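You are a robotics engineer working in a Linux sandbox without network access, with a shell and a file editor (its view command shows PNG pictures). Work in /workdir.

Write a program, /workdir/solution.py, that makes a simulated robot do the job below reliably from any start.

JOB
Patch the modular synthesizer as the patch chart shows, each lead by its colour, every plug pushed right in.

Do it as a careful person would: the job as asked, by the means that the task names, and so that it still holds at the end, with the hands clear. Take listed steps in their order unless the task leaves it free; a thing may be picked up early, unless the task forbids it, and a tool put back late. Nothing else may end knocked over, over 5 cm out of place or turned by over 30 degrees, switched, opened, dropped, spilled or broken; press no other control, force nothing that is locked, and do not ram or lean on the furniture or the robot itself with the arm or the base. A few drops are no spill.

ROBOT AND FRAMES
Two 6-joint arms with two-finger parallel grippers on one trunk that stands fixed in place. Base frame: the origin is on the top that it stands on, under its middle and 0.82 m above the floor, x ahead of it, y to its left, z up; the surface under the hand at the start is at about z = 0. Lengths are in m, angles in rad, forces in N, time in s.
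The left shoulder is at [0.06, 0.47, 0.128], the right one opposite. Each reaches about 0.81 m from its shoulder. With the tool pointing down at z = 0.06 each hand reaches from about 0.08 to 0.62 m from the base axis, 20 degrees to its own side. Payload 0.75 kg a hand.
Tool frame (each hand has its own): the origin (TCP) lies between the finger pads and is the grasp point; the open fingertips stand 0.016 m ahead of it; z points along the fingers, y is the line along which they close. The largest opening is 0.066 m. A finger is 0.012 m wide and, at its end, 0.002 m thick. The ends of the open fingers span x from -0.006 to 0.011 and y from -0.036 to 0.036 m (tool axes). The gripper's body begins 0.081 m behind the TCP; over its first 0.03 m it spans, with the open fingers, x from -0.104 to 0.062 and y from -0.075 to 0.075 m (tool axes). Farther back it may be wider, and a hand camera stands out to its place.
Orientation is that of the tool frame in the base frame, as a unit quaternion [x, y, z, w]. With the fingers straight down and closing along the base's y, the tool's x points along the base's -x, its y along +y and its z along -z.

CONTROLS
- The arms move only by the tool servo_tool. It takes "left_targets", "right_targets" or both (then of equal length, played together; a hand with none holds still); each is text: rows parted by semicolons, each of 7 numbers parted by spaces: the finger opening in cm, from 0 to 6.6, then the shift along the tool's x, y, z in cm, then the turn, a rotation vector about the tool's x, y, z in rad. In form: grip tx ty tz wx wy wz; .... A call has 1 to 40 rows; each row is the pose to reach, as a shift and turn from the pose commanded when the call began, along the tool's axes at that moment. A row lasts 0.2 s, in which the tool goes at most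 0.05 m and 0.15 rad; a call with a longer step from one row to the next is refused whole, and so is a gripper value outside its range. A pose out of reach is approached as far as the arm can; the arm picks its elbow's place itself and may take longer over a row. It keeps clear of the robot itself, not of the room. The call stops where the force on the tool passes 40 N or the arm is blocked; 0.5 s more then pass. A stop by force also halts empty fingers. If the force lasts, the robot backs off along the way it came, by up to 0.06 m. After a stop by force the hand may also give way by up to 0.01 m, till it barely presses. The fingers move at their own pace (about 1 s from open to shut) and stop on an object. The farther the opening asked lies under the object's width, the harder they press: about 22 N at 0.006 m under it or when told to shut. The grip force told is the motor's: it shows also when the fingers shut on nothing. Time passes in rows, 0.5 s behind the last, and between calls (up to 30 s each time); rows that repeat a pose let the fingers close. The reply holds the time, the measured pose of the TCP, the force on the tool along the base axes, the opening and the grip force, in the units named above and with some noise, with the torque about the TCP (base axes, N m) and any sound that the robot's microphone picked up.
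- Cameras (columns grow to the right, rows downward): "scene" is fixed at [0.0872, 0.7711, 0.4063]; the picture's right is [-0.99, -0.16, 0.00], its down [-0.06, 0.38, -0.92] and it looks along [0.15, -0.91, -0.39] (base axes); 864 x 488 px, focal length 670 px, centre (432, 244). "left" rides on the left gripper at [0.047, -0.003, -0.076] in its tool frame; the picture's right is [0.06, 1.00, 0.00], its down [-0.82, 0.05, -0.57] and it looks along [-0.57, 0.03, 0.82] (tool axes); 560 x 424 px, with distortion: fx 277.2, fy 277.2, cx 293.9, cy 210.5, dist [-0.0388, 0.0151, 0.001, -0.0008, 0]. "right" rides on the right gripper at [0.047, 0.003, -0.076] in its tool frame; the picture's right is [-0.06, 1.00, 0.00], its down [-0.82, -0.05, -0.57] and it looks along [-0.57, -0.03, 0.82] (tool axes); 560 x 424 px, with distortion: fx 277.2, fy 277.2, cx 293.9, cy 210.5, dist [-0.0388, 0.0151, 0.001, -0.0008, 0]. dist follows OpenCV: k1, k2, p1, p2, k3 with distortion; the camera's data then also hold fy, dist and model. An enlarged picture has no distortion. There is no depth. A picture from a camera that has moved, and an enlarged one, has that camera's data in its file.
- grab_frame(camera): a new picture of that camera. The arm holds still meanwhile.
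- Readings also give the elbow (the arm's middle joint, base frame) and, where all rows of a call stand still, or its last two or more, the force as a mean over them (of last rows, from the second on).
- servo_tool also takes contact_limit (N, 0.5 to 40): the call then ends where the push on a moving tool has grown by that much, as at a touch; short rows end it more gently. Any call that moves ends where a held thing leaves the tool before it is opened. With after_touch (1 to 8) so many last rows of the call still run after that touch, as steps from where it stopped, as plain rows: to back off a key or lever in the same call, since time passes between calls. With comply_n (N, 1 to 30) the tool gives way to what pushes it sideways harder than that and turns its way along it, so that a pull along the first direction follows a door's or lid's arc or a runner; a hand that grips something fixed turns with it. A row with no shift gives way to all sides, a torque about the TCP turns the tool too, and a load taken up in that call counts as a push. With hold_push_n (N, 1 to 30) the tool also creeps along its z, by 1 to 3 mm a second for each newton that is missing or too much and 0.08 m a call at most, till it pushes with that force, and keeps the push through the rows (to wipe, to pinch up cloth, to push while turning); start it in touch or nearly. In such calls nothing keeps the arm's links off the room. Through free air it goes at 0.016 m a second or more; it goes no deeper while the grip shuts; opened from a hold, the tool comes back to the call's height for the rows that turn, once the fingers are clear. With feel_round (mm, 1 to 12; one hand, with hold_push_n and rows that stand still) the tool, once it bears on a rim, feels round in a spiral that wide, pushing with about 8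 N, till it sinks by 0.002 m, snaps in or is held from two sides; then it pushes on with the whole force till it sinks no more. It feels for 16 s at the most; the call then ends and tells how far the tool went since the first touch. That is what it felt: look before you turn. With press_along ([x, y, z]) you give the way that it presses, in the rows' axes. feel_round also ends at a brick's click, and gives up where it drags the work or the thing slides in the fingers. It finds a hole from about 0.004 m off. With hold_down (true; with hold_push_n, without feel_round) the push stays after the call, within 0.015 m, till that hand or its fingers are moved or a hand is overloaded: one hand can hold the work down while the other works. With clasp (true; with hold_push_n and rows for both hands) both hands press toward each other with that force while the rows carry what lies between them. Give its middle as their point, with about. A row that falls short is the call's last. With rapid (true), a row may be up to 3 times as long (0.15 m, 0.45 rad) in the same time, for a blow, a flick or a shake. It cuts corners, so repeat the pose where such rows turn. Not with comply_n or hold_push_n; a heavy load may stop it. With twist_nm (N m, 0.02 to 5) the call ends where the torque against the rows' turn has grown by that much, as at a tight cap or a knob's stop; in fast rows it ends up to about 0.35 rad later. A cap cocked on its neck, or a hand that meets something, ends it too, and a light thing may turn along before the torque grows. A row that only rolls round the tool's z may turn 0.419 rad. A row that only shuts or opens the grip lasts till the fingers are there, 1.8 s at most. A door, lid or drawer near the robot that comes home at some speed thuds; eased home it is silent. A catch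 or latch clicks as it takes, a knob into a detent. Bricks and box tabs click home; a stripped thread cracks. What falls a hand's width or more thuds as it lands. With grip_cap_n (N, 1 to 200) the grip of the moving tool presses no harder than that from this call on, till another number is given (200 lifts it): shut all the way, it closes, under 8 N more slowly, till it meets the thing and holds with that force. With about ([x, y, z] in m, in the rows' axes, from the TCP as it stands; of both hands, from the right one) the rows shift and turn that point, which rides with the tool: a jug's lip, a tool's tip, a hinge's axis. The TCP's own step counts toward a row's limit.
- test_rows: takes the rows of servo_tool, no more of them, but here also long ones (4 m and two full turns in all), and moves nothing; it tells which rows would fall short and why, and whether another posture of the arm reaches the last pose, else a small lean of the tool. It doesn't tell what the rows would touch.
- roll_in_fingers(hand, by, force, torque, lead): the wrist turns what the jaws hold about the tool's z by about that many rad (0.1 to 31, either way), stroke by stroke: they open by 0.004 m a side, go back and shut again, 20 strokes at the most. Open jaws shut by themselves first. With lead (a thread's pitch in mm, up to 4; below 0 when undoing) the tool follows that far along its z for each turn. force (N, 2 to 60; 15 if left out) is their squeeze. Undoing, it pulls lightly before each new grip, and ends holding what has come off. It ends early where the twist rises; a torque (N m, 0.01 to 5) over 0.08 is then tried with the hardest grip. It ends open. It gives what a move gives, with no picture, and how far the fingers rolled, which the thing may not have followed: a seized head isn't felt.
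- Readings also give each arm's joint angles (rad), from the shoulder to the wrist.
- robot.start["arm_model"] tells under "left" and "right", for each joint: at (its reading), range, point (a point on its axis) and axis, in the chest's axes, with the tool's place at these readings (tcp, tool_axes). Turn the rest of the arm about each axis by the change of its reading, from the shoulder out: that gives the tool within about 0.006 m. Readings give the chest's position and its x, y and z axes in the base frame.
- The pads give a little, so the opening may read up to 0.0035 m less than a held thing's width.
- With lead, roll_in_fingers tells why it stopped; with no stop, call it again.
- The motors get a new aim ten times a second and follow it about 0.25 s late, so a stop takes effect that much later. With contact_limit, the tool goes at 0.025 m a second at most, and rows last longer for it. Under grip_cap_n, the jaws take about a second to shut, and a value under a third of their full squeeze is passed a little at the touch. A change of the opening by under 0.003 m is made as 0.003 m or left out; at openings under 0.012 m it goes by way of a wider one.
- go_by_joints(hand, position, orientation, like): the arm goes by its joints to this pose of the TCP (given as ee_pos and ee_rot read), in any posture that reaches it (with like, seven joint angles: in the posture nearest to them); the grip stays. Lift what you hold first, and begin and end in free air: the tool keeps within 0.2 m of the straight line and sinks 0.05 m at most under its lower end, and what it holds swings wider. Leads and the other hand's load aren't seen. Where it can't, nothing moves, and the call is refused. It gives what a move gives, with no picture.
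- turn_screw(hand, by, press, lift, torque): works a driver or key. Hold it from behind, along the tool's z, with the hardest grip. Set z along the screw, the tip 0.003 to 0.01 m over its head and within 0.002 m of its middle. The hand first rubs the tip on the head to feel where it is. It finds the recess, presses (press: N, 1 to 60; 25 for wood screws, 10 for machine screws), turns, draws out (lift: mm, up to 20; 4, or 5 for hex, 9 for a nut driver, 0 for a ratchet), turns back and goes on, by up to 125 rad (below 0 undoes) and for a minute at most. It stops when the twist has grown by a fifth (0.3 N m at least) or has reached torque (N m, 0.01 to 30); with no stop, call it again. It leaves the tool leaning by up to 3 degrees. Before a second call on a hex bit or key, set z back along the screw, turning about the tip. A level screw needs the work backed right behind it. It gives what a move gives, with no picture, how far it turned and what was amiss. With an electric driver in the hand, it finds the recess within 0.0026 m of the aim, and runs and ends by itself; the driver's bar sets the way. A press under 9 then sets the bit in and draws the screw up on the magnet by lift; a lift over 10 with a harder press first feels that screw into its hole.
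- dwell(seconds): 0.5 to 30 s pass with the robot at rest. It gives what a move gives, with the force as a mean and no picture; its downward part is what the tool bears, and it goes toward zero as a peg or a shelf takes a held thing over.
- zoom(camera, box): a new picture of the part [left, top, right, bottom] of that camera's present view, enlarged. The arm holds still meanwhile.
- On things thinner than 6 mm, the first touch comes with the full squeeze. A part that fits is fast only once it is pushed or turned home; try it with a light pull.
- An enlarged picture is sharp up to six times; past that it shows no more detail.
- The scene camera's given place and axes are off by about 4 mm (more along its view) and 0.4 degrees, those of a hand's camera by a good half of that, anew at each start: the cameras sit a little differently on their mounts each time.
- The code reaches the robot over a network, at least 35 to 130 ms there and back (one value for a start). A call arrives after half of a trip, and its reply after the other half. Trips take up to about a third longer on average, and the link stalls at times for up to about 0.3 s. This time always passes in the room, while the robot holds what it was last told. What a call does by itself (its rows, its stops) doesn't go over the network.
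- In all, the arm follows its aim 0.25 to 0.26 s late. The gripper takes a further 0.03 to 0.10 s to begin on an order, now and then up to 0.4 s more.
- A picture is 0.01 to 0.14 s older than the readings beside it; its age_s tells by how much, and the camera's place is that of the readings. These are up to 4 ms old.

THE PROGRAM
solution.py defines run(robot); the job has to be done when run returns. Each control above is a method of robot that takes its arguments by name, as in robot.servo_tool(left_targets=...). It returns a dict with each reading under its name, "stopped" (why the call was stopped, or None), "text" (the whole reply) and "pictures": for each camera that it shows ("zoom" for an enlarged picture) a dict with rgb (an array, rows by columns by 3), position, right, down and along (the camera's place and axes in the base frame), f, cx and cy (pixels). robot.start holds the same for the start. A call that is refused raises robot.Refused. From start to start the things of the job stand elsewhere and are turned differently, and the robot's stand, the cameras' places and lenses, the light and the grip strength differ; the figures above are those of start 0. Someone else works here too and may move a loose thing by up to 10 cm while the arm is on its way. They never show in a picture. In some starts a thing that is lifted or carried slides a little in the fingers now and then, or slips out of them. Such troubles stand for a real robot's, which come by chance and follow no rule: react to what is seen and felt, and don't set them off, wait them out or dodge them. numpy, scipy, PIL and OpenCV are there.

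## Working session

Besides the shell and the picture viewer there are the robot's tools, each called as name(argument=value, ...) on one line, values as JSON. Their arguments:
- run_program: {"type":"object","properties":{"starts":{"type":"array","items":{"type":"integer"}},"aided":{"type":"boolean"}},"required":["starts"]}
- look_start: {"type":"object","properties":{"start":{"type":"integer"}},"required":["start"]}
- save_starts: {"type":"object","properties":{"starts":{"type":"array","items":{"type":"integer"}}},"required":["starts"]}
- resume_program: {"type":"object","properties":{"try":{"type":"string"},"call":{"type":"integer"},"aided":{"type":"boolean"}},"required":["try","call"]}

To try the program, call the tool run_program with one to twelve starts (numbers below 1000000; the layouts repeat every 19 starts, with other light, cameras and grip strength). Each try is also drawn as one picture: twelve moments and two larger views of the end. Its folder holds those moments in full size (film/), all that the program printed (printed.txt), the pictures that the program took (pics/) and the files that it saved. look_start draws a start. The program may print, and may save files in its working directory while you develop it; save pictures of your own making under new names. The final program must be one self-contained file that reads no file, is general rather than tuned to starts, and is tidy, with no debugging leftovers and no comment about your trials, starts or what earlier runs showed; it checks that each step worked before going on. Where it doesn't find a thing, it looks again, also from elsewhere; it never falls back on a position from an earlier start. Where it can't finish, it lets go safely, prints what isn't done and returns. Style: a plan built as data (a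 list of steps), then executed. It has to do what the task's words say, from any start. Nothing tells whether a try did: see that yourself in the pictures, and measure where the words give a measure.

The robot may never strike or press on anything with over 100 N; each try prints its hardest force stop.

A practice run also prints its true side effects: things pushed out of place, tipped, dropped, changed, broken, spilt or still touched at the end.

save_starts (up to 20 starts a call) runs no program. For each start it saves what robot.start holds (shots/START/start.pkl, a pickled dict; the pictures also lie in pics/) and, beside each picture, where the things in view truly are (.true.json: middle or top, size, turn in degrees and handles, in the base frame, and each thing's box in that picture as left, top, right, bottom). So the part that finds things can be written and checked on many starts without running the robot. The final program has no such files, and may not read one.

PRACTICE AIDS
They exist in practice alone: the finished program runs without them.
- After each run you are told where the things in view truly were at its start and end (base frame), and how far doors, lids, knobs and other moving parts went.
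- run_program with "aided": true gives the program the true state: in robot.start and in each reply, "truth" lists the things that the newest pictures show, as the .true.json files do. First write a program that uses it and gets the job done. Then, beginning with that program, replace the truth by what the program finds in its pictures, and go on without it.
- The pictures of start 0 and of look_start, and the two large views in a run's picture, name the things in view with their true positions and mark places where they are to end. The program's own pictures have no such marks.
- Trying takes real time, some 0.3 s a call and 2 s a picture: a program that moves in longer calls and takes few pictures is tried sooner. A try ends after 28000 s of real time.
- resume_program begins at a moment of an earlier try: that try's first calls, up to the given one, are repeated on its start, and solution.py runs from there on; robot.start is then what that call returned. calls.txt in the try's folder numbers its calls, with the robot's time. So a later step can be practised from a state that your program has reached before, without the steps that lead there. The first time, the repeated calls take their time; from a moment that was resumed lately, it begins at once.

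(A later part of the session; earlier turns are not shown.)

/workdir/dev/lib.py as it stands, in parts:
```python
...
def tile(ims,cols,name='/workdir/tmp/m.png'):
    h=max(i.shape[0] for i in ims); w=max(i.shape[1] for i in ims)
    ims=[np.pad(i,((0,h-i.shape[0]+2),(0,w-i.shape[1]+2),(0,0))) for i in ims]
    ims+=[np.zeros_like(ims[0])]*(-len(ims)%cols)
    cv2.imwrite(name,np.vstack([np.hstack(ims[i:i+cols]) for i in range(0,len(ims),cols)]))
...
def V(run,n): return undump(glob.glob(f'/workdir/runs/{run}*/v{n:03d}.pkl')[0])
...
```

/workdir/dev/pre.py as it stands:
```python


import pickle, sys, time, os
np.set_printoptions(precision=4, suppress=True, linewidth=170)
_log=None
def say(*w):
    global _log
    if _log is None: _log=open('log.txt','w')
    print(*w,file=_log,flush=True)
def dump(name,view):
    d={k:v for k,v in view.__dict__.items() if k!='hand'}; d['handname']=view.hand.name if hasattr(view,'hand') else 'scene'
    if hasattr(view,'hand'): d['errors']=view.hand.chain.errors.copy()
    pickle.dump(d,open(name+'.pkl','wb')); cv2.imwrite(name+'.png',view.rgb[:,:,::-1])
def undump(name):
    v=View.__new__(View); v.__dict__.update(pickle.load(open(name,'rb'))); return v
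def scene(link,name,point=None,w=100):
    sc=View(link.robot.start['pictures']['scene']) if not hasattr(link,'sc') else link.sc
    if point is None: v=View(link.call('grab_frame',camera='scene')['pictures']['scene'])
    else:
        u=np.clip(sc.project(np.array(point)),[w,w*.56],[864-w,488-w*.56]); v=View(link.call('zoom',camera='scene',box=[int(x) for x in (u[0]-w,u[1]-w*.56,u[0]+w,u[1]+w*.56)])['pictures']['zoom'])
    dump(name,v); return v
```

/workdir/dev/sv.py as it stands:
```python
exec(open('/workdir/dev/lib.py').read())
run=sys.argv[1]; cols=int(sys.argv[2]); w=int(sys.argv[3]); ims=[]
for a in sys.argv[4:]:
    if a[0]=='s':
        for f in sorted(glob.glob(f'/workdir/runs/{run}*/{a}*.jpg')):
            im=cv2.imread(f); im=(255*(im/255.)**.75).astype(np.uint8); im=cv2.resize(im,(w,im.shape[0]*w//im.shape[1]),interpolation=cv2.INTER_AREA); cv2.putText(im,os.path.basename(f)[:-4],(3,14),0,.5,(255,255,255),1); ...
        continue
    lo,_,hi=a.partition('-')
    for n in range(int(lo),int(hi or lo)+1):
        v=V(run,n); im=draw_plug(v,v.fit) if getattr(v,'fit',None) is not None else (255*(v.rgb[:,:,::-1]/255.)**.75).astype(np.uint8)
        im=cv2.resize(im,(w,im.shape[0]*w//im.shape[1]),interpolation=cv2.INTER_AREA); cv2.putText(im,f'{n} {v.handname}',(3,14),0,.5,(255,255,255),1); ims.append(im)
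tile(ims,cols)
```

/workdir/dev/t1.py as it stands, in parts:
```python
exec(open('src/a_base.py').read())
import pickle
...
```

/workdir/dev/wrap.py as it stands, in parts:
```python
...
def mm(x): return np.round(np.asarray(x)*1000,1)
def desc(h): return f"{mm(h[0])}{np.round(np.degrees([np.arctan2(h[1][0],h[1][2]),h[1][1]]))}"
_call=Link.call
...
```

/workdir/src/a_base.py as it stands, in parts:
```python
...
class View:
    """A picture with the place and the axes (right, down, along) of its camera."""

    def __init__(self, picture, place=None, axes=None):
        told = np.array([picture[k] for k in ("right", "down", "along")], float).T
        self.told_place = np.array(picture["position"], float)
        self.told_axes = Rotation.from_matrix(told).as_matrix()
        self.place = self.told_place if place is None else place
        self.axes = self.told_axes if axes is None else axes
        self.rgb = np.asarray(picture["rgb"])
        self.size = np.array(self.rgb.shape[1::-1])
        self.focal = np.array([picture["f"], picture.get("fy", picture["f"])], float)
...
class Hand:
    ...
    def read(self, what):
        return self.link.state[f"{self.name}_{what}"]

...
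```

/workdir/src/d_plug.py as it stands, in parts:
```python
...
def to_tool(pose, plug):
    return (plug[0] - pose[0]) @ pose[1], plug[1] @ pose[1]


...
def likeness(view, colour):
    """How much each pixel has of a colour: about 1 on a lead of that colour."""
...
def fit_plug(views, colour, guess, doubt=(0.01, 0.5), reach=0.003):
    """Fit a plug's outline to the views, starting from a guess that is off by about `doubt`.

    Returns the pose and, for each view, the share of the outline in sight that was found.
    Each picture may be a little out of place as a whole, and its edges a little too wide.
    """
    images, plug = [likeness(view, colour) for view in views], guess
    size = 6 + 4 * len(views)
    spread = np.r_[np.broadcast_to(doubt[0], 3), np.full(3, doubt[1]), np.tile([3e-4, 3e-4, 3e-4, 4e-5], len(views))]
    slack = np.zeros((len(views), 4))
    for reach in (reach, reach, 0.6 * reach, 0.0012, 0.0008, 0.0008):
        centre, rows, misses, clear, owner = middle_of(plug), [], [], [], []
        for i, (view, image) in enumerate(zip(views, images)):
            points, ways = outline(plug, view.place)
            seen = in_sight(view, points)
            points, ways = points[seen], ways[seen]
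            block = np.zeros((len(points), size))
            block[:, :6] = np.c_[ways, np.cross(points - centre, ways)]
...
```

```bash
cd /workdir; cut -c1-220 $(ls -d runs/0* | tail -1)/log.txt | grep -v "search.*\[\]"
```

```text
[0 0s cpu0] calibrate
[59 98s cpu9] read_chart
[74 116s cpu11] survey
[80 125s cpu12]   search red [23, 24] [([170.0, 154.0, 20.0], [0.2, -0.9, 0.4], 0.96), ([212.0, 154.0, 14.0], [0.1, -1.0, 0.1], 0.96), ([200.0, 193.0, 83.0], [0.5, -0.3, 0.8], 0.6)]
[80 125s cpu12]   search blue [23, 24] [([303.0, 160.0, 18.0], [0.0, -1.0, 0.3], 0.91), ([260.0, 158.0, 19.0], [0.1, -1.0, 0.3], 0.89)]
[80 125s cpu13]   search purple [23, 24] [([395.0, 164.0, 15.0], [0.0, -1.0, 0.1], 0.93), ([352.0, 162.0, 13.0], [0.0, -1.0, 0.1], 0.93)]
[86 135s cpu14]   search yellow [25, 26] [([189.0, -239.0, 12.0], [-0.1, 1.0, 0.0], 0.89), ([234.0, -236.0, 14.0], [-0.1, 1.0, 0.1], 0.87)]
[86 135s cpu14]   search green [25, 26] [([325.0, -231.0, 14.0], [-0.1, 1.0, 0.0], 0.85), ([282.0, -235.0, 14.0], [-0.1, 1.0, 0.1], 0.84)]
[86 135s cpu15]   search orange [25, 26] [([373.0, -228.0, 13.0], [-0.0, 1.0, -0.0], 0.87), ([417.0, -227.0, 14.0], [-0.1, 1.0, 0.1], 0.86)]
[86 135s cpu15] panel [ 0.276 -0.038  0.058] white [array([150.839, 138.506, 106.164], dtype=float32), array([192.004, 184.219, 146.656], dtype=float32)] chart [[0.6514727208536284, 0.12292698621109423, 0.290309784025751
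[86 135s cpu15] [('red', np.float64(0.74), array([0.168, 0.165, 0.015])), ('yellow', np.float64(0.86), array([ 0.19 , -0.251,  0.011])), ('blue', np.float64(0.67), array([0.303, 0.171, 0.014])), ('green', np.float64(0.56
[86 135s cpu15] [('purple', (3, 1)), ('purple', (4, 1)), ('red', (0, 0)), ('red', (1, 0)), ('yellow', (2, 0)), ('yellow', (0, 1)), ('orange', (5, 0)), ('orange', (3, 2)), ('green', (5, 1)), ('green', (2, 1)), ('blue', (1
[86 135s cpu15] STATE 0 call 86
[86 135s cpu15] plug_in purple (3, 1)
[86 135s cpu15] pick_up purple (3, 1)
[86 135s cpu15] locate purple
[92 144s cpu16]   search purple [27, 28] [([395.0, 165.0, 14.0], [0.0, -1.0, 0.0], 0.93), ([351.0, 162.0, 14.0], [0.1, -1.0, 0.0], 0.93), ([490.0, 93.0, 42.0], [-0.4, -0.1, 0.9], 0.66)]
[98 150s cpu17]   measure [29, 30] (array([351.8, 161.1,  12.1]), array([ 0.06, -1.  ,  0.02]), 'd', array([ 0.4, -0.7, -2.2]), array([0.98, 0.93]))
[104 158s cpu17]   close_on ('left', '[-5.2  0.  11.5][90.  0.]', 'w', 0.0022, 'at', array([351.4, 156.1,  23.6]), 'z', array([ 0.  , -0.02, -1.  ]), 'err', array([-0.7, -0.1, -0.1]))
[106 159s cpu17] hand_over left right purple (3, 1)
[114 173s cpu18]   search purple [31, 32] [([222.0, -1.0, 165.0], [-1.0, -0.1, -0.1], 0.73)]
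[114 173s cpu18]   measure [31, 32] (array([219.4,   1.9, 162.4]), array([-0.99,  0.  , -0.15]), 'd', array([-0.9,  0. ,  0.4]), array([0.55, 0.97]))
[114 173s cpu18]   fit_held ('left', '[-4.4 -0.2 11.1][89. -0.]')
[119 179s cpu18]   close_on ('right', '[ 8.8  0.  23.3][25.  0.]', 'w', 0.0086, 'at', array([243.6,   0.5, 167.8]), 'z', array([-0.86,  0.38, -0.32]), 'err', array([-0.2,  0.4,  0.8]))
[124 182s cpu18]   measure [33, 34] (array([219.6,   2.4, 163.4]), array([-0.98,  0.04, -0.17]), 'd', array([ 0.7, -0.2,  0.6]), array([0.74, 0.66]))
[124 182s cpu18]   fit_held ('right', '[ 8.8  0.3 22.4][23. -0.]')
[126 184s cpu18] set_plug right purple (3, 1)
[131 194s cpu18]   check_panel (True, array([276.6, -39.7,  57. ]))
[136 198s cpu18]   jack_views [-0.   1.8 -0. ]
[136 198s cpu19]   measure [36, 37] (array([257.2, -63.1,  75.4]), array([-0.04, -0.12, -0.99]), 'd', array([-0. , -0.9,  0.3]), array([0.71, 0.59]))
[136 198s cpu19]   fit_held ('right', '[ 9.5 -0.  21.8][30. -1.]')
[142 211s cpu19]   enter (False, np.float64(11.4), [0.6, 0.8, 2.4], 'x', array([-0.37, -0.78, -0.51]))
[146 213s cpu19]   jack_views [ 0.2  1.8 -0. ]
[146 213s cpu19]   measure [38, 39] (array([258.1, -63.2,  76.4]), array([-0.04, -0.06, -1.  ]), 'd', array([-0.6, -1.2, -0. ]), array([0.95, 0.75]))
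[146 213s cpu19]   fit_held ('right', '[10.6  0.  21.1][35. -0.]')
[156 233s cpu19]   enter (False, np.float64(11.4), [3.4, 5.3, -0.4], 'x', array([-0.35, -0.74, -0.57]))
[160 235s cpu19]   jack_views [ 0.2  1.7 -0. ]
[160 235s cpu19]   measure [40, 41] (array([258.4, -63.1,  77.1]), array([-0.02, -0.04, -1.  ]), 'd', array([-0.3, -0.7,  0.3]), array([0.74, 0.88]))
[160 235s cpu19]   fit_held ('right', '[11.1  0.  20.4][38. -0.]')
[166 244s cpu19]   enter (True, np.float64(10.3), [-3.6, -9.0, 4.2], 'x', array([-0.34, -0.72, -0.61]))
[174 254s cpu19]   push (np.float64(3.3), [0.6, 2.8, -0.5])
[176 254s cpu19]   jack_views [0.2 2.4 0. ]
[176 254s cpu19]   measure [42, 43] (array([258.6, -62.4,  57.4]), array([-0.01, -0.03, -1.  ]), 'd', array([-0.1,  0.4, -0.6]), array([0.79, 0.84]))
[176 254s cpu19]   fit_held ('right', '[11.2  0.2 21.1][39. -0.]')
[181 260s cpu19]   push (np.float64(0.7), [0.2, 1.4, -1.0])
[183 260s cpu19]   jack_views [0.4 1.9 0. ]
[183 260s cpu20]   measure [44, 45] (array([258.5, -63.4,  55.2]), array([-0.  , -0.01, -1.  ]), 'd', array([-0.2, -0.4,  0.1]), array([0.7 , 0.84]))
[183 260s cpu20]   fit_held ('right', '[11.5  0.3 20.7][39. -0.]')
[188 266s cpu20]   push (np.float64(-0.3), [1.5, 4.5, -0.3])
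[190 266s cpu20]   jack_views [-0.1  1.2  0. ]
[190 266s cpu20]   measure [46, 47] (array([257.9, -64.1,  54.5]), array([ 0.02,  0.02, -1.  ]), 'd', array([-0.1, -0. ,  0.6]), array([0.71, 0.81]))
[190 266s cpu20]   fit_held ('right', '[11.2  0.3 20.2][38. -1.]')
[195 270s cpu20]   jack_views [ 0.3  2.  -0. ]
[196 271s cpu20]   measure [48, 49] (array([259. , -62.8,  54. ]), array([ 0.01,  0.02, -1.  ]), 'd', array([ 1.1,  1.3, -0.5]), array([0.93, 0.97]))
[197 271s cpu20] STATE 1 call 197
[197 271s cpu20] plug_in purple (4, 1)
[197 271s cpu20] pick_up purple (4, 1)
[197 271s cpu20] locate purple
[203 280s cpu22]   search purple [50, 51] [([380.0, 96.0, 14.0], [0.3, 0.9, -0.3], 0.92), ([506.0, 95.0, 2.0], [0.3, 0.2, -0.9], 0.67)]
[209 289s cpu23]   measure [52, 53] (array([380.3,  94.3,  14.2]), array([ 0.31,  0.83, -0.45]), 'd', array([-0.1, -1.5,  0.7]), array([0.97, 1.  ]))
[218 299s cpu23]   close_on ('left', '[ 0.3  0.  11.5][-90.   0.]', 'w', 0.0086, 'at', array([385. ,  98.8,  26.8]), 'z', array([-0.15, -0.43, -0.89]), 'err', array([ 2.8, -0.7,  2.6]))
[220 300s cpu23] hand_over left right purple (4, 1)
[228 312s cpu24]   measure [54, 55] (array([346. , -38.4, 116.6]), array([ 0.04,  0.71, -0.7 ]), 'd', array([-0.3, -0.1, -1.3]), array([0.83, 0.98]))
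[228 312s cpu24]   fit_held ('left', '[-0.6 -0.3 12.5][-92.   0.]')
[229 314s cpu24] SAY purple lead, jack (4, 1): the plug has shifted in the fingers
[229 314s cpu24] recover purple (4, 1)
[229 314s cpu24] hand_over left right purple (4, 1)
[238 328s cpu25]   measure [56, 57] (array([282.3, -22.2, 149.2]), array([ 0.  ,  0.86, -0.51]), 'd', array([ 0.3, -0.2, -0.7]), array([0.67, 0.95]))
[238 328s cpu25]   fit_held ('left', '[-0.8 -1.  12.8][-91.  -1.]')
[239 330s cpu25] SAY purple lead, jack (4, 1): the plug has shifted in the fingers
[239 330s cpu25] recover purple (4, 1)
[239 330s cpu25] hand_over left right purple (4, 1)
[247 338s cpu26]   search purple [58, 59] [([392.0, -50.0, 129.0], [0.5, -0.6, 0.6], 0.73)]
[247 338s cpu26]   measure [58, 59] (array([375.8, -26.3, 107.4]), array([-0.3 ,  0.75, -0.58]), 'd', array([-0.6,  0.7,  0.2]), array([0.47, 0.98]))
[247 338s cpu26]   fit_held ('left', '[-1.3 -0.3 12.5][-92.  -0.]')
[248 340s cpu26] SAY purple lead, jack (4, 1): the plug has shifted in the fingers
[248 340s cpu26] recover purple (4, 1)
[248 340s cpu26] lay_down left purple
[253 348s cpu26] pick_up purple (4, 1)
[253 348s cpu26] locate purple
[259 356s cpu28]   search purple [60, 61] [([402.0, 88.0, 18.0], [0.8, 0.3, -0.5], 0.91)]
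[265 364s cpu28]   measure [62, 63] (array([401. ,  87.8,  14.4]), array([ 0.82,  0.24, -0.52]), 'd', array([-0.8, -0.7, -3.5]), array([1.  , 0.97]))
[271 371s cpu28]   close_on ('left', '[ 0.7  0.  13. ][-60.   0.]', 'w', 0.0086, 'at', array([402.3,  87.9,  26.7]), 'z', array([-0.02, -0.01, -1.  ]), 'err', array([ 0.3, -0.2, -0.6]))
[273 373s cpu28] hand_over left right purple (4, 1)
[282 389s cpu29]   search purple [64, 65] [([341.0, -124.0, 140.0], [-0.7, 0.7, 0.0], 0.76)]
[282 389s cpu29]   measure [64, 65] (array([ 372.2, -143.8,  142. ]), array([ 0.9 , -0.42,  0.15]), 'd', array([-0.4,  0.1,  0.7]), array([0.5 , 0.91]))
[282 389s cpu29]   fit_held ('left', '[ 0.7 -0.5 12.4][-61.   0.]')
[290 403s cpu29] SAY purple lead, jack (4, 1): the right hand has no plug in its fingers
[290 403s cpu29] recover purple (4, 1)
[296 410s cpu29] pick_up purple (4, 1)
[296 410s cpu29] locate purple
[302 420s cpu31]   search purple [66, 67] [([427.0, -142.0, 15.0], [0.3, -0.9, -0.2], 0.93)]
[311 440s cpu32]   measure [68, 69] (array([ 427.6, -140.6,   12.2]), array([ 0.3 , -0.92, -0.25]), 'd', array([ 0.2,  1. , -3. ]), array([1.  , 0.97]))
[320 450s cpu32]   close_on ('right', '[-9.7  0.  11.5][-90.   0.]', 'w', 0.0086, 'at', array([ 425.9, -134.4,   26. ]), 'z', array([-0.08,  0.24, -0.97]), 'err', array([ 0.3, -0. ,  0.2]))
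[322 451s cpu32] hand_over right right purple (4, 1)
[330 463s cpu33]   search purple [70, 71] [([391.0, -62.0, 169.0], [0.9, 0.3, 0.3], 0.61)]
[330 463s cpu33]   measure [70, 71] (array([392.4, -64.6, 169.3]), array([0.95, 0.18, 0.24]), 'd', array([-1.8, -0.5,  0.5]), array([0.68, 0.81]))
[330 463s cpu33]   fit_held ('right', '[-8.   0.5 10.7][-90.   1.]')
[331 465s cpu33] SAY purple lead, jack (4, 1): the plug has shifted in the fingers
[331 465s cpu33] recover purple (4, 1)
[331 465s cpu33] hand_over right right purple (4, 1)
[339 473s cpu34]   measure [72, 73] (array([ 363.5, -113.6,  175.3]), array([0.91, 0.08, 0.4 ]), 'd', array([-0.2, -0.9, -0.3]), array([0.57, 0.64]))
[339 473s cpu34]   fit_held ('right', '[-7.6 -0.3 10.4][-89.  -1.]')
[340 475s cpu34] SAY purple lead, jack (4, 1): the plug has shifted in the fingers
[340 475s cpu34] recover purple (4, 1)
[340 475s cpu34] hand_over right right purple (4, 1)
[349 490s cpu34]   search purple [74, 75] [([422.0, -6.0, 169.0], [0.8, 0.4, 0.4], 0.67), ([392.0, -32.0, 154.0], [-0.5, -0.8, -0.2], 0.6)]
[349 490s cpu35]   measure [74, 75] (array([420.5,  -5.6, 168.5]), array([0.8 , 0.43, 0.43]), 'd', array([0.4, 0.8, 1.2]), array([0.85, 0.58]))
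[349 490s cpu35]   fit_held ('right', '[-8.7  0.7 10.3][-91.   1.]')
[355 498s cpu35]   close_on ('left', '[10.6  0.  15.8][-120.    0.]', 'w', 0.0022, 'at', array([431.1,   9.2, 176.5]), 'z', array([ 0.04, -0.95, -0.3 ]), 'err', array([ 1.1,  0.5, -0.2]))
[360 501s cpu35]   search purple [76, 77] [([419.0, -8.0, 170.0], [0.8, 0.4, 0.5], 0.85), ([390.0, -22.0, 157.0], [-0.8, -0.5, -0.3], 0.7)]
[360 501s cpu35]   measure [76, 77] (array([420.3,  -5.1, 169.2]), array([0.79, 0.46, 0.41]), 'd', array([-1.8,  0.9, -0. ]), array([0.5, 1. ]))
[360 501s cpu35]   fit_held ('left', '[12.4 -0.3 14.9][-122.    1.]')
[362 503s cpu35] hand_over left right purple (4, 1)
[371 517s cpu36]   measure [78, 79] (array([376.2,  22.4, 143.2]), array([-0.  ,  0.87, -0.49]), 'd', array([-0.2, -0. ,  0.3]), array([0.73, 0.97]))
[371 517s cpu36]   fit_held ('left', '[12.6 -0.1 14.8][-118.    1.]')
[377 524s cpu36]   close_on ('right', '[ 8.8  0.  23.3][25.  0.]', 'w', 0.0089, 'at', array([377. ,   1.3, 158. ]), 'z', array([-0.03,  0.58, -0.82]), 'err', array([ 0.7, -0.5,  0.8]))
[382 528s cpu36]   search purple [80, 81] [([376.0, 26.0, 148.0], [0.0, 0.9, 0.4], 0.85)]
[382 528s cpu36]   measure [80, 81] (array([376.7,  23. , 150.7]), array([0.05, 0.86, 0.51]), 'd', array([0.6, 1.4, 6.6]), array([0.58, 0.42]))
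[382 528s cpu36]   fit_held ('right', '[13.8  0.1 18.6][86. -1.]')
[384 529s cpu36] hand_over right right purple (4, 1)
[392 540s cpu37]   search purple [82, 83] [([307.0, -37.0, 194.0], [0.6, -0.2, 0.8], 0.72)]
[392 540s cpu37]   measure [82, 83] None
[392 540s cpu37] SAY purple lead, jack (4, 1): the purple plug can't be made out in the right hand
[392 540s cpu37] recover purple (4, 1)
[392 540s cpu37] lay_down right purple
[401 565s cpu37] pick_up purple (4, 1)
[401 565s cpu37] locate purple
[407 574s cpu39]   search purple [84, 85] [([444.0, -25.0, 18.0], [0.6, -0.8, 0.2], 0.87), ([259.0, -65.0, 85.0], [0.1, -0.1, 1.0], 0.63), ([496.0, 81.0, 35.0], [-0.1, -0.7, 0.7], 0.59)]
[417 599s cpu39]   measure [86, 87] (array([444.7, -26. ,  12.7]), array([ 0.66, -0.75,  0.02]), 'd', array([ 1. , -0.7, -4.9]), array([0.88, 0.75]))
[425 609s cpu39]   close_on ('left', '[11.5  0.   9.3][-75.   0.]', 'w', 0.0022, 'at', array([450.1, -31.9,  23.9]), 'z', array([ 0.18, -0.2 , -0.96]), 'err', array([-0.3,  0.5, -0.9]))
[427 610s cpu39] hand_over left right purple (4, 1)
[436 628s cpu40]   measure [88, 89] (array([ 338.4, -134.6,  149.1]), array([ 0.8 , -0.04, -0.6 ]), 'd', array([0.6, 1.7, 2.1]), array([1.  , 0.93]))
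[436 628s cpu40]   fit_held ('left', '[11.8 -0.6  6.6][-79.   0.]')
[442 635s cpu40]   close_on ('right', '[ 8.8  0.  23.3][25.  0.]', 'w', 0.0089, 'at', array([ 319. , -134.4,  164.9]), 'z', array([ 0.52,  0.23, -0.82]), 'err', array([-0.4,  0.4, -0.3]))
[447 638s cpu40]   measure [90, 91] (array([ 338.3, -135.2,  149.3]), array([ 0.78, -0.  , -0.62]), 'd', array([ 1.4, -1.3,  1. ]), array([0.79, 1.  ]))
[447 638s cpu40]   fit_held ('right', '[10.9  0.1 22.9][23. -1.]')
[449 640s cpu40] set_plug right purple (4, 1)
[454 648s cpu41]   check_panel (True, array([276.6, -39.7,  57. ]))
[458 651s cpu41]   jack_views [ 0.2  1.9 -0. ]
[458 651s cpu41]   measure [93, 94] (array([ 261.4, -112.9,   74.8]), array([-0.01, -0.06, -1.  ]), 'd', array([ 0.2,  0.5, -0.9]), array([0.94, 0.69]))
[458 651s cpu41]   fit_held ('right', '[10.9 -0.1 23.9][27. -0.]')
[463 661s cpu41]   enter (True, np.float64(10.0), [1.6, 2.4, 5.4], 'x', array([ 0.08, -0.89, -0.45]))
[470 669s cpu41]   push (np.float64(-1.0), [2.1, -1.2, 0.6])
[472 669s cpu41]   jack_views [ 0.1  1.9 -0. ]
[472 669s cpu41]   measure [95, 96] (array([ 261.1, -111. ,   53.8]), array([ 0., -0., -1.]), 'd', array([-0. , -0. ,  0.3]), array([0.88, 0.7 ]))
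[472 669s cpu41]   fit_held ('right', '[10.8 -0.1 23.6][27. -1.]')
[477 673s cpu41]   jack_views [-0.1  1.8  0. ]
[478 674s cpu42]   measure [97, 98] (array([ 261. , -110.9,   53.5]), array([ 0.  ,  0.01, -1.  ]), 'd', array([-0.1,  0.1, -0.3]), array([0.97, 0.67]))
[479 674s cpu42] STATE 2 call 479
```

```bash
cd /workdir; python3 dev/sv.py 017 4 400 50 53 54 55 64 65 78-83 88-91 97 98 s0479 s0384
```

```text
(no output)
```

View /workdir/tmp/m.png

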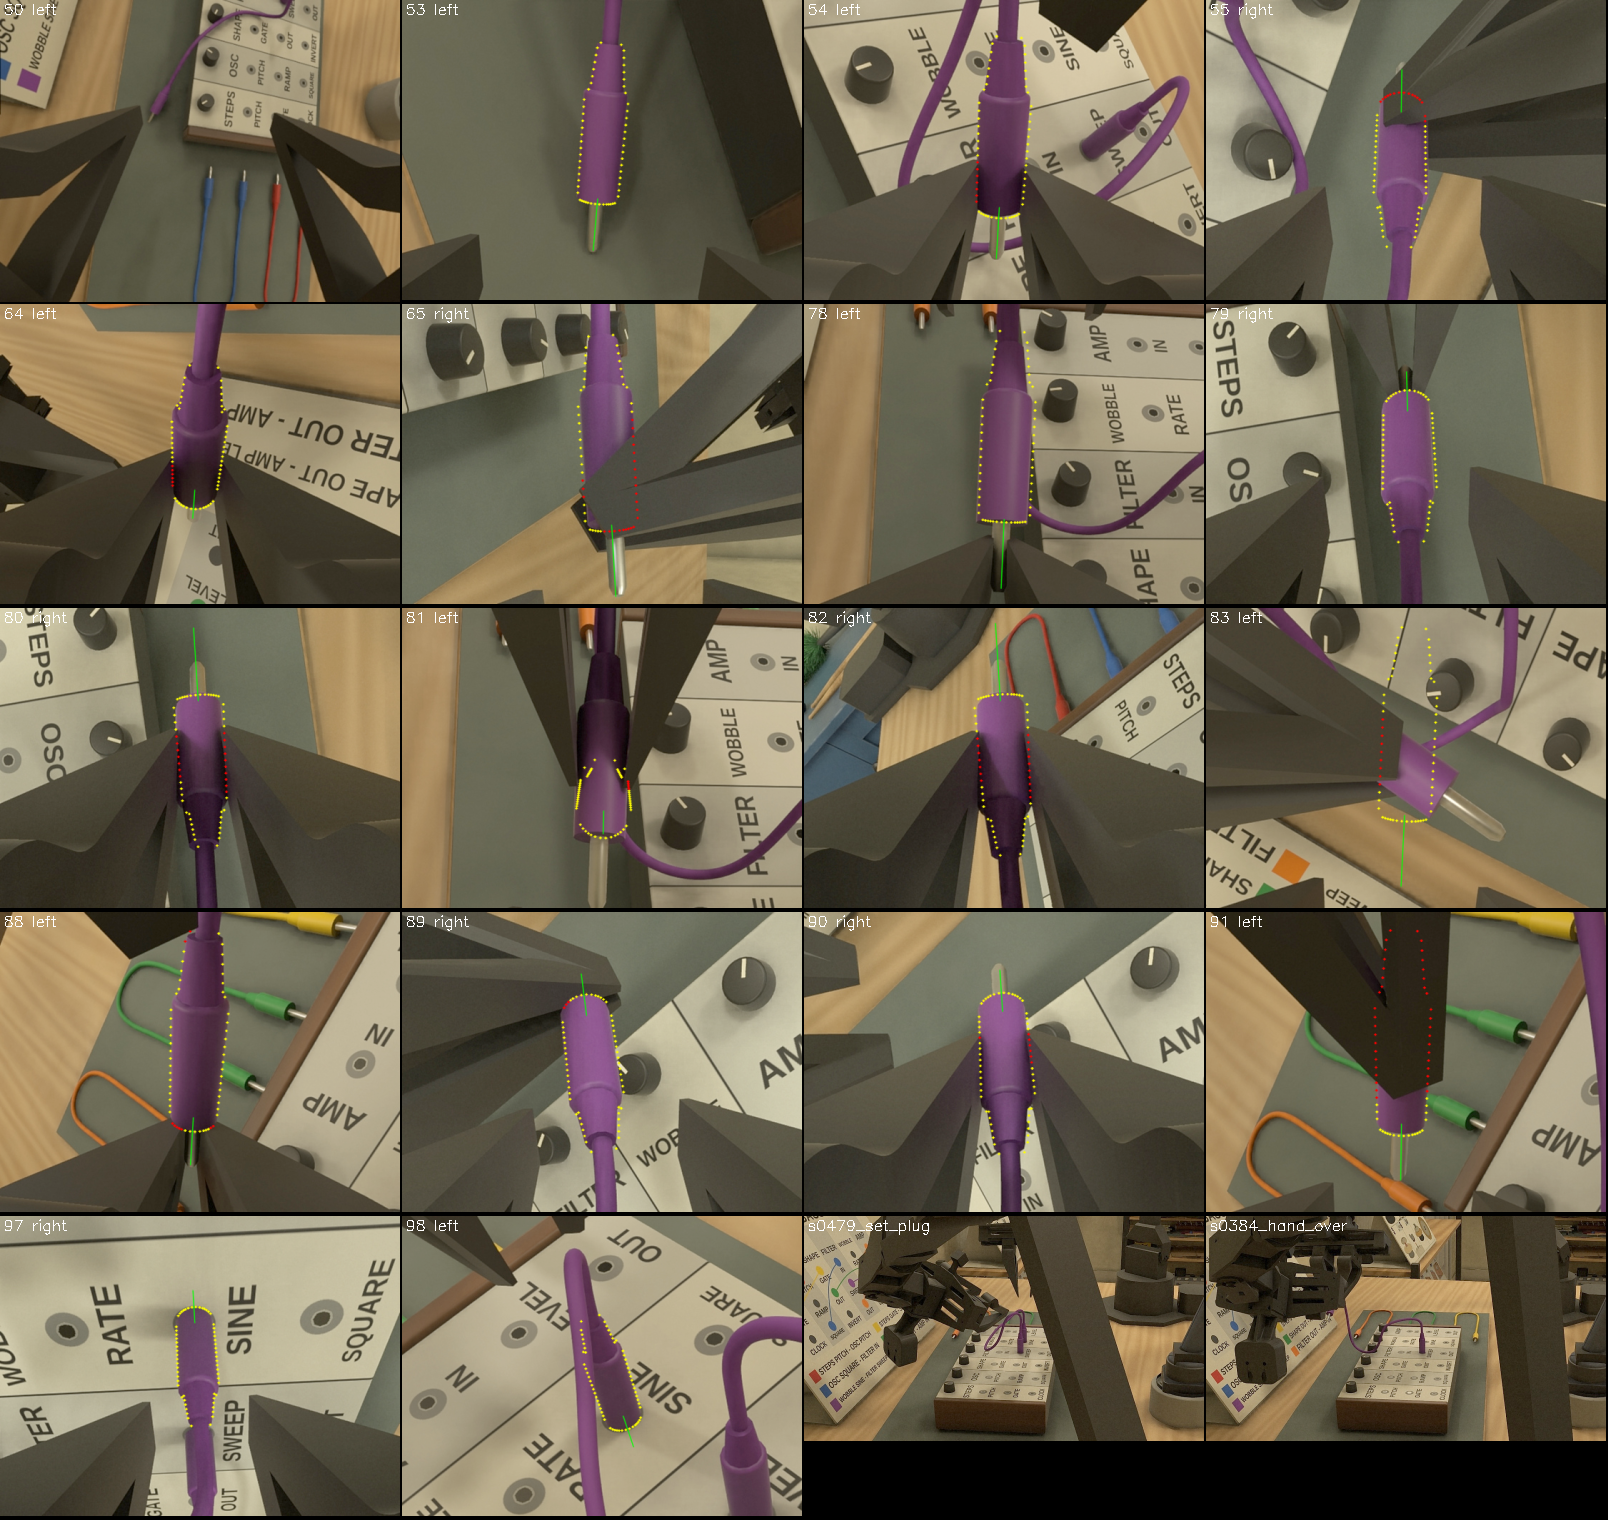

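```bash
cd /workdir; python3 - <<'E'
s=open('src/d_plug.py').read()
s=s.replace('''    Returns the pose and, for each view, the share of the outline in sight that was found.
    Each picture may be a little out of place as a whole, and its edges a little too wide.
''','''    Returns the pose as the first view places it and, for each view, the share of the outline in
    sight that was found.  The other cameras may be out of place by their `slack`.
''')
s=s.replace('''    spread = np.r_[np.broadcast_to(doubt[0], 3), np.full(3, doubt[1]), np.tile([3e-4, 3e-4, 3e-4, 4e-5], len(views))]
''','''    slacks = [1e-5] + [view.slack for view in views[1:]]
    spread = np.r_[np.repeat(doubt, 3), np.c_[slacks, slacks, slacks, np.full(len(views), 6e-5)].ravel()]
''')
open('src/d_plug.py','w').write(s)
s=open('src/a_base.py').read()
s=s.replace('''(right, down, along) of its camera."""
''','''(right, down, along) of its camera."""
    slack = 0.0015
''')
open('src/a_base.py','w').write(s)
E
cat > tmp/t.py <<'E'
exec(open('/workdir/dev/lib.py').read())
def mm(x): return np.round(np.asarray(x)*1000,1)
def desc(h): return f"{mm(h[0])}{np.round(np.degrees([np.arctan2(h[1][0],h[1][2]),h[1][1]]))}"
ims=[]
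for a in (31,33,36,54,56,58,64,70,72,74,76,78,80,88,90,93):
    vs=[V('017',a),V('017',a+1)]; out=[]
    for sl in (.0003,.002):
        View.slack=sl; g=vs[0].guess
        p=fit_plug(vs,vs[0].colour,g,(.004,.15),.004)[0]; p,q=fit_plug(vs,vs[0].colour,p,(.004,.15))
        out.append(f"{desc(to_tool((vs[0].tcp,vs[0].tool_axes),p))} {np.round(q,2)}")
    p2=fit_plug(vs[::-1],vs[0].colour,p,(.004,.15),.004)[0]
    print(a,desc(to_tool((vs[0].tcp,vs[0].tool_axes),g)),'|',*out,mm(p2[0]-p[0]))
for a in (80,81,64,31):
    v=V('017',a); ims.append(cv2.resize((np.clip(likeness(v,v.colour),0,1)*255).astype(np.uint8)[...,None].repeat(3,2),(400,303)))
tile(ims,4)
E
python3 tmp/t.py
```

```text
31 [-5.2  0.  11.5][90. -0.] | [-4.6 -0.5 11.2][89. -0.] [0.6  0.97] [-2.9 -1.9  9.8][89. -3.] [0.6  0.96] [ 0.   2.5 -2.5]
33 [ 8.8  0.  23.3][25.  0.] | [ 8.8  0.3 22.4][22.  0.] [0.8  0.76] [ 7.8  0.1 25.5][24. -0.] [0.91 0.64] [ 2.9 -3.   0.6]
36 [ 8.8  0.3 22.4][23. -0.] | [ 9.3 -0.1 21.7][29. -1.] [0.72 0.7 ] [ 8.3 -0.1 25. ][30. -0.] [0.81 0.64] [-1.2 -4.4  0.3]
54 [ 0.3 -0.  11.5][-90.   0.] | [ 0.1 -0.3 12.4][-92.   1.] [0.85 0.88] [-1.6 -0.3 15.7][-92.   0.] [0.92 0.86] [2.3 2.4 1.8]
56 [-0.6 -0.3 12.5][-92.   0.] | [-0.2 -0.7 12.8][-92.  -0.] [0.85 0.98] [-1.6 -0.7 15.7][-92.  -1.] [0.87 0.86] [2.8 1.3 1.4]
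58 [-0.8 -1.  12.8][-91.  -1.] | [-0.9 -0.2 12.6][-91.   1.] [0.6  0.89] [-1.5 -0.1 15.4][-92.   1.] [0.63 0.88] [1.7 3.  0.7]
64 [ 0.7 -0.  13. ][-60.   0.] | [ 0.9 -0.7 12.4][-61.   0.] [0.52 0.92] [ 0.2 -0.4 14.1][-61.   1.] [0.5  0.74] [-1.   2.5  0.9]
70 [-9.7  0.  11.5][-90.  -0.] | [-8.2 -0.6 10.1][-91.  -1.] [0.59 0.7 ] [-10.    0.2  12.9][-90.   0.] [0.76 0.71] [-2.5 -3.1  0.3]
72 [-8.   0.5 10.7][-90.   1.] | [-8.  -0.6 10. ][-90.  -2.] [0.6  0.68] [-10.   -0.3  13.2][-90.  -1.] [0.8  0.69] [-3.6 -3.1  0.6]
74 [-7.6 -0.3 10.4][-89.  -1.] | [-7.8  0.3  9.3][-93.   0.] [0.72 0.58] [-9.7  0.3 12.6][-91.   0.] [0.94 0.82] [ 1.  -5.3  0.8]
76 [10.6  0.  15.8][-120.    0.] | [12.3 -0.8 15.8][-120.    0.] [0.77 0.98] [10.4 -0.8 20.8][-120.   -0.] [0.9 1. ] [-1.3  6.8  0.7]
78 [12.4 -0.3 14.9][-122.    1.] | [12.7 -0.5 14.7][-118.    1.] [0.73 0.97] [12.5 -0.5 15.5][-118.    1.] [0.78 0.97] [-0.8  1.3 -0.6]
80 [ 8.8 -0.  23.3][25. -0.] | [ 9.9  0.8 23.5][21.  1.] [0.38 0.38] [ 8.9 -0.3 30.5][40. -1.] [0.79 0.34] [ 0.8 -0.1  0.1]
88 [11.5 -0.   9.3][-75.  -0.] | [12.1 -0.6  6.6][-79.   0.] [1.   0.93] [11.5 -0.5  8.4][-79.   0.] [0.98 0.96] [ 1.   2.1 -0.2]
90 [ 8.8 -0.  23.3][25. -0.] | [11.2 -0.2 22.9][23. -1.] [0.94 1.  ] [10.5 -0.2 25.2][25. -1.] [0.96 0.96] [-1.2 -2.1  1.4]
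93 [10.9  0.1 22.9][23. -1.] | [10.8 -0.1 23.8][27. -0.] [0.92 0.65] [10.  -0.1 26.1][27. -0.] [0.94 0.6 ] [-0.1 -3.1  0.5]
```

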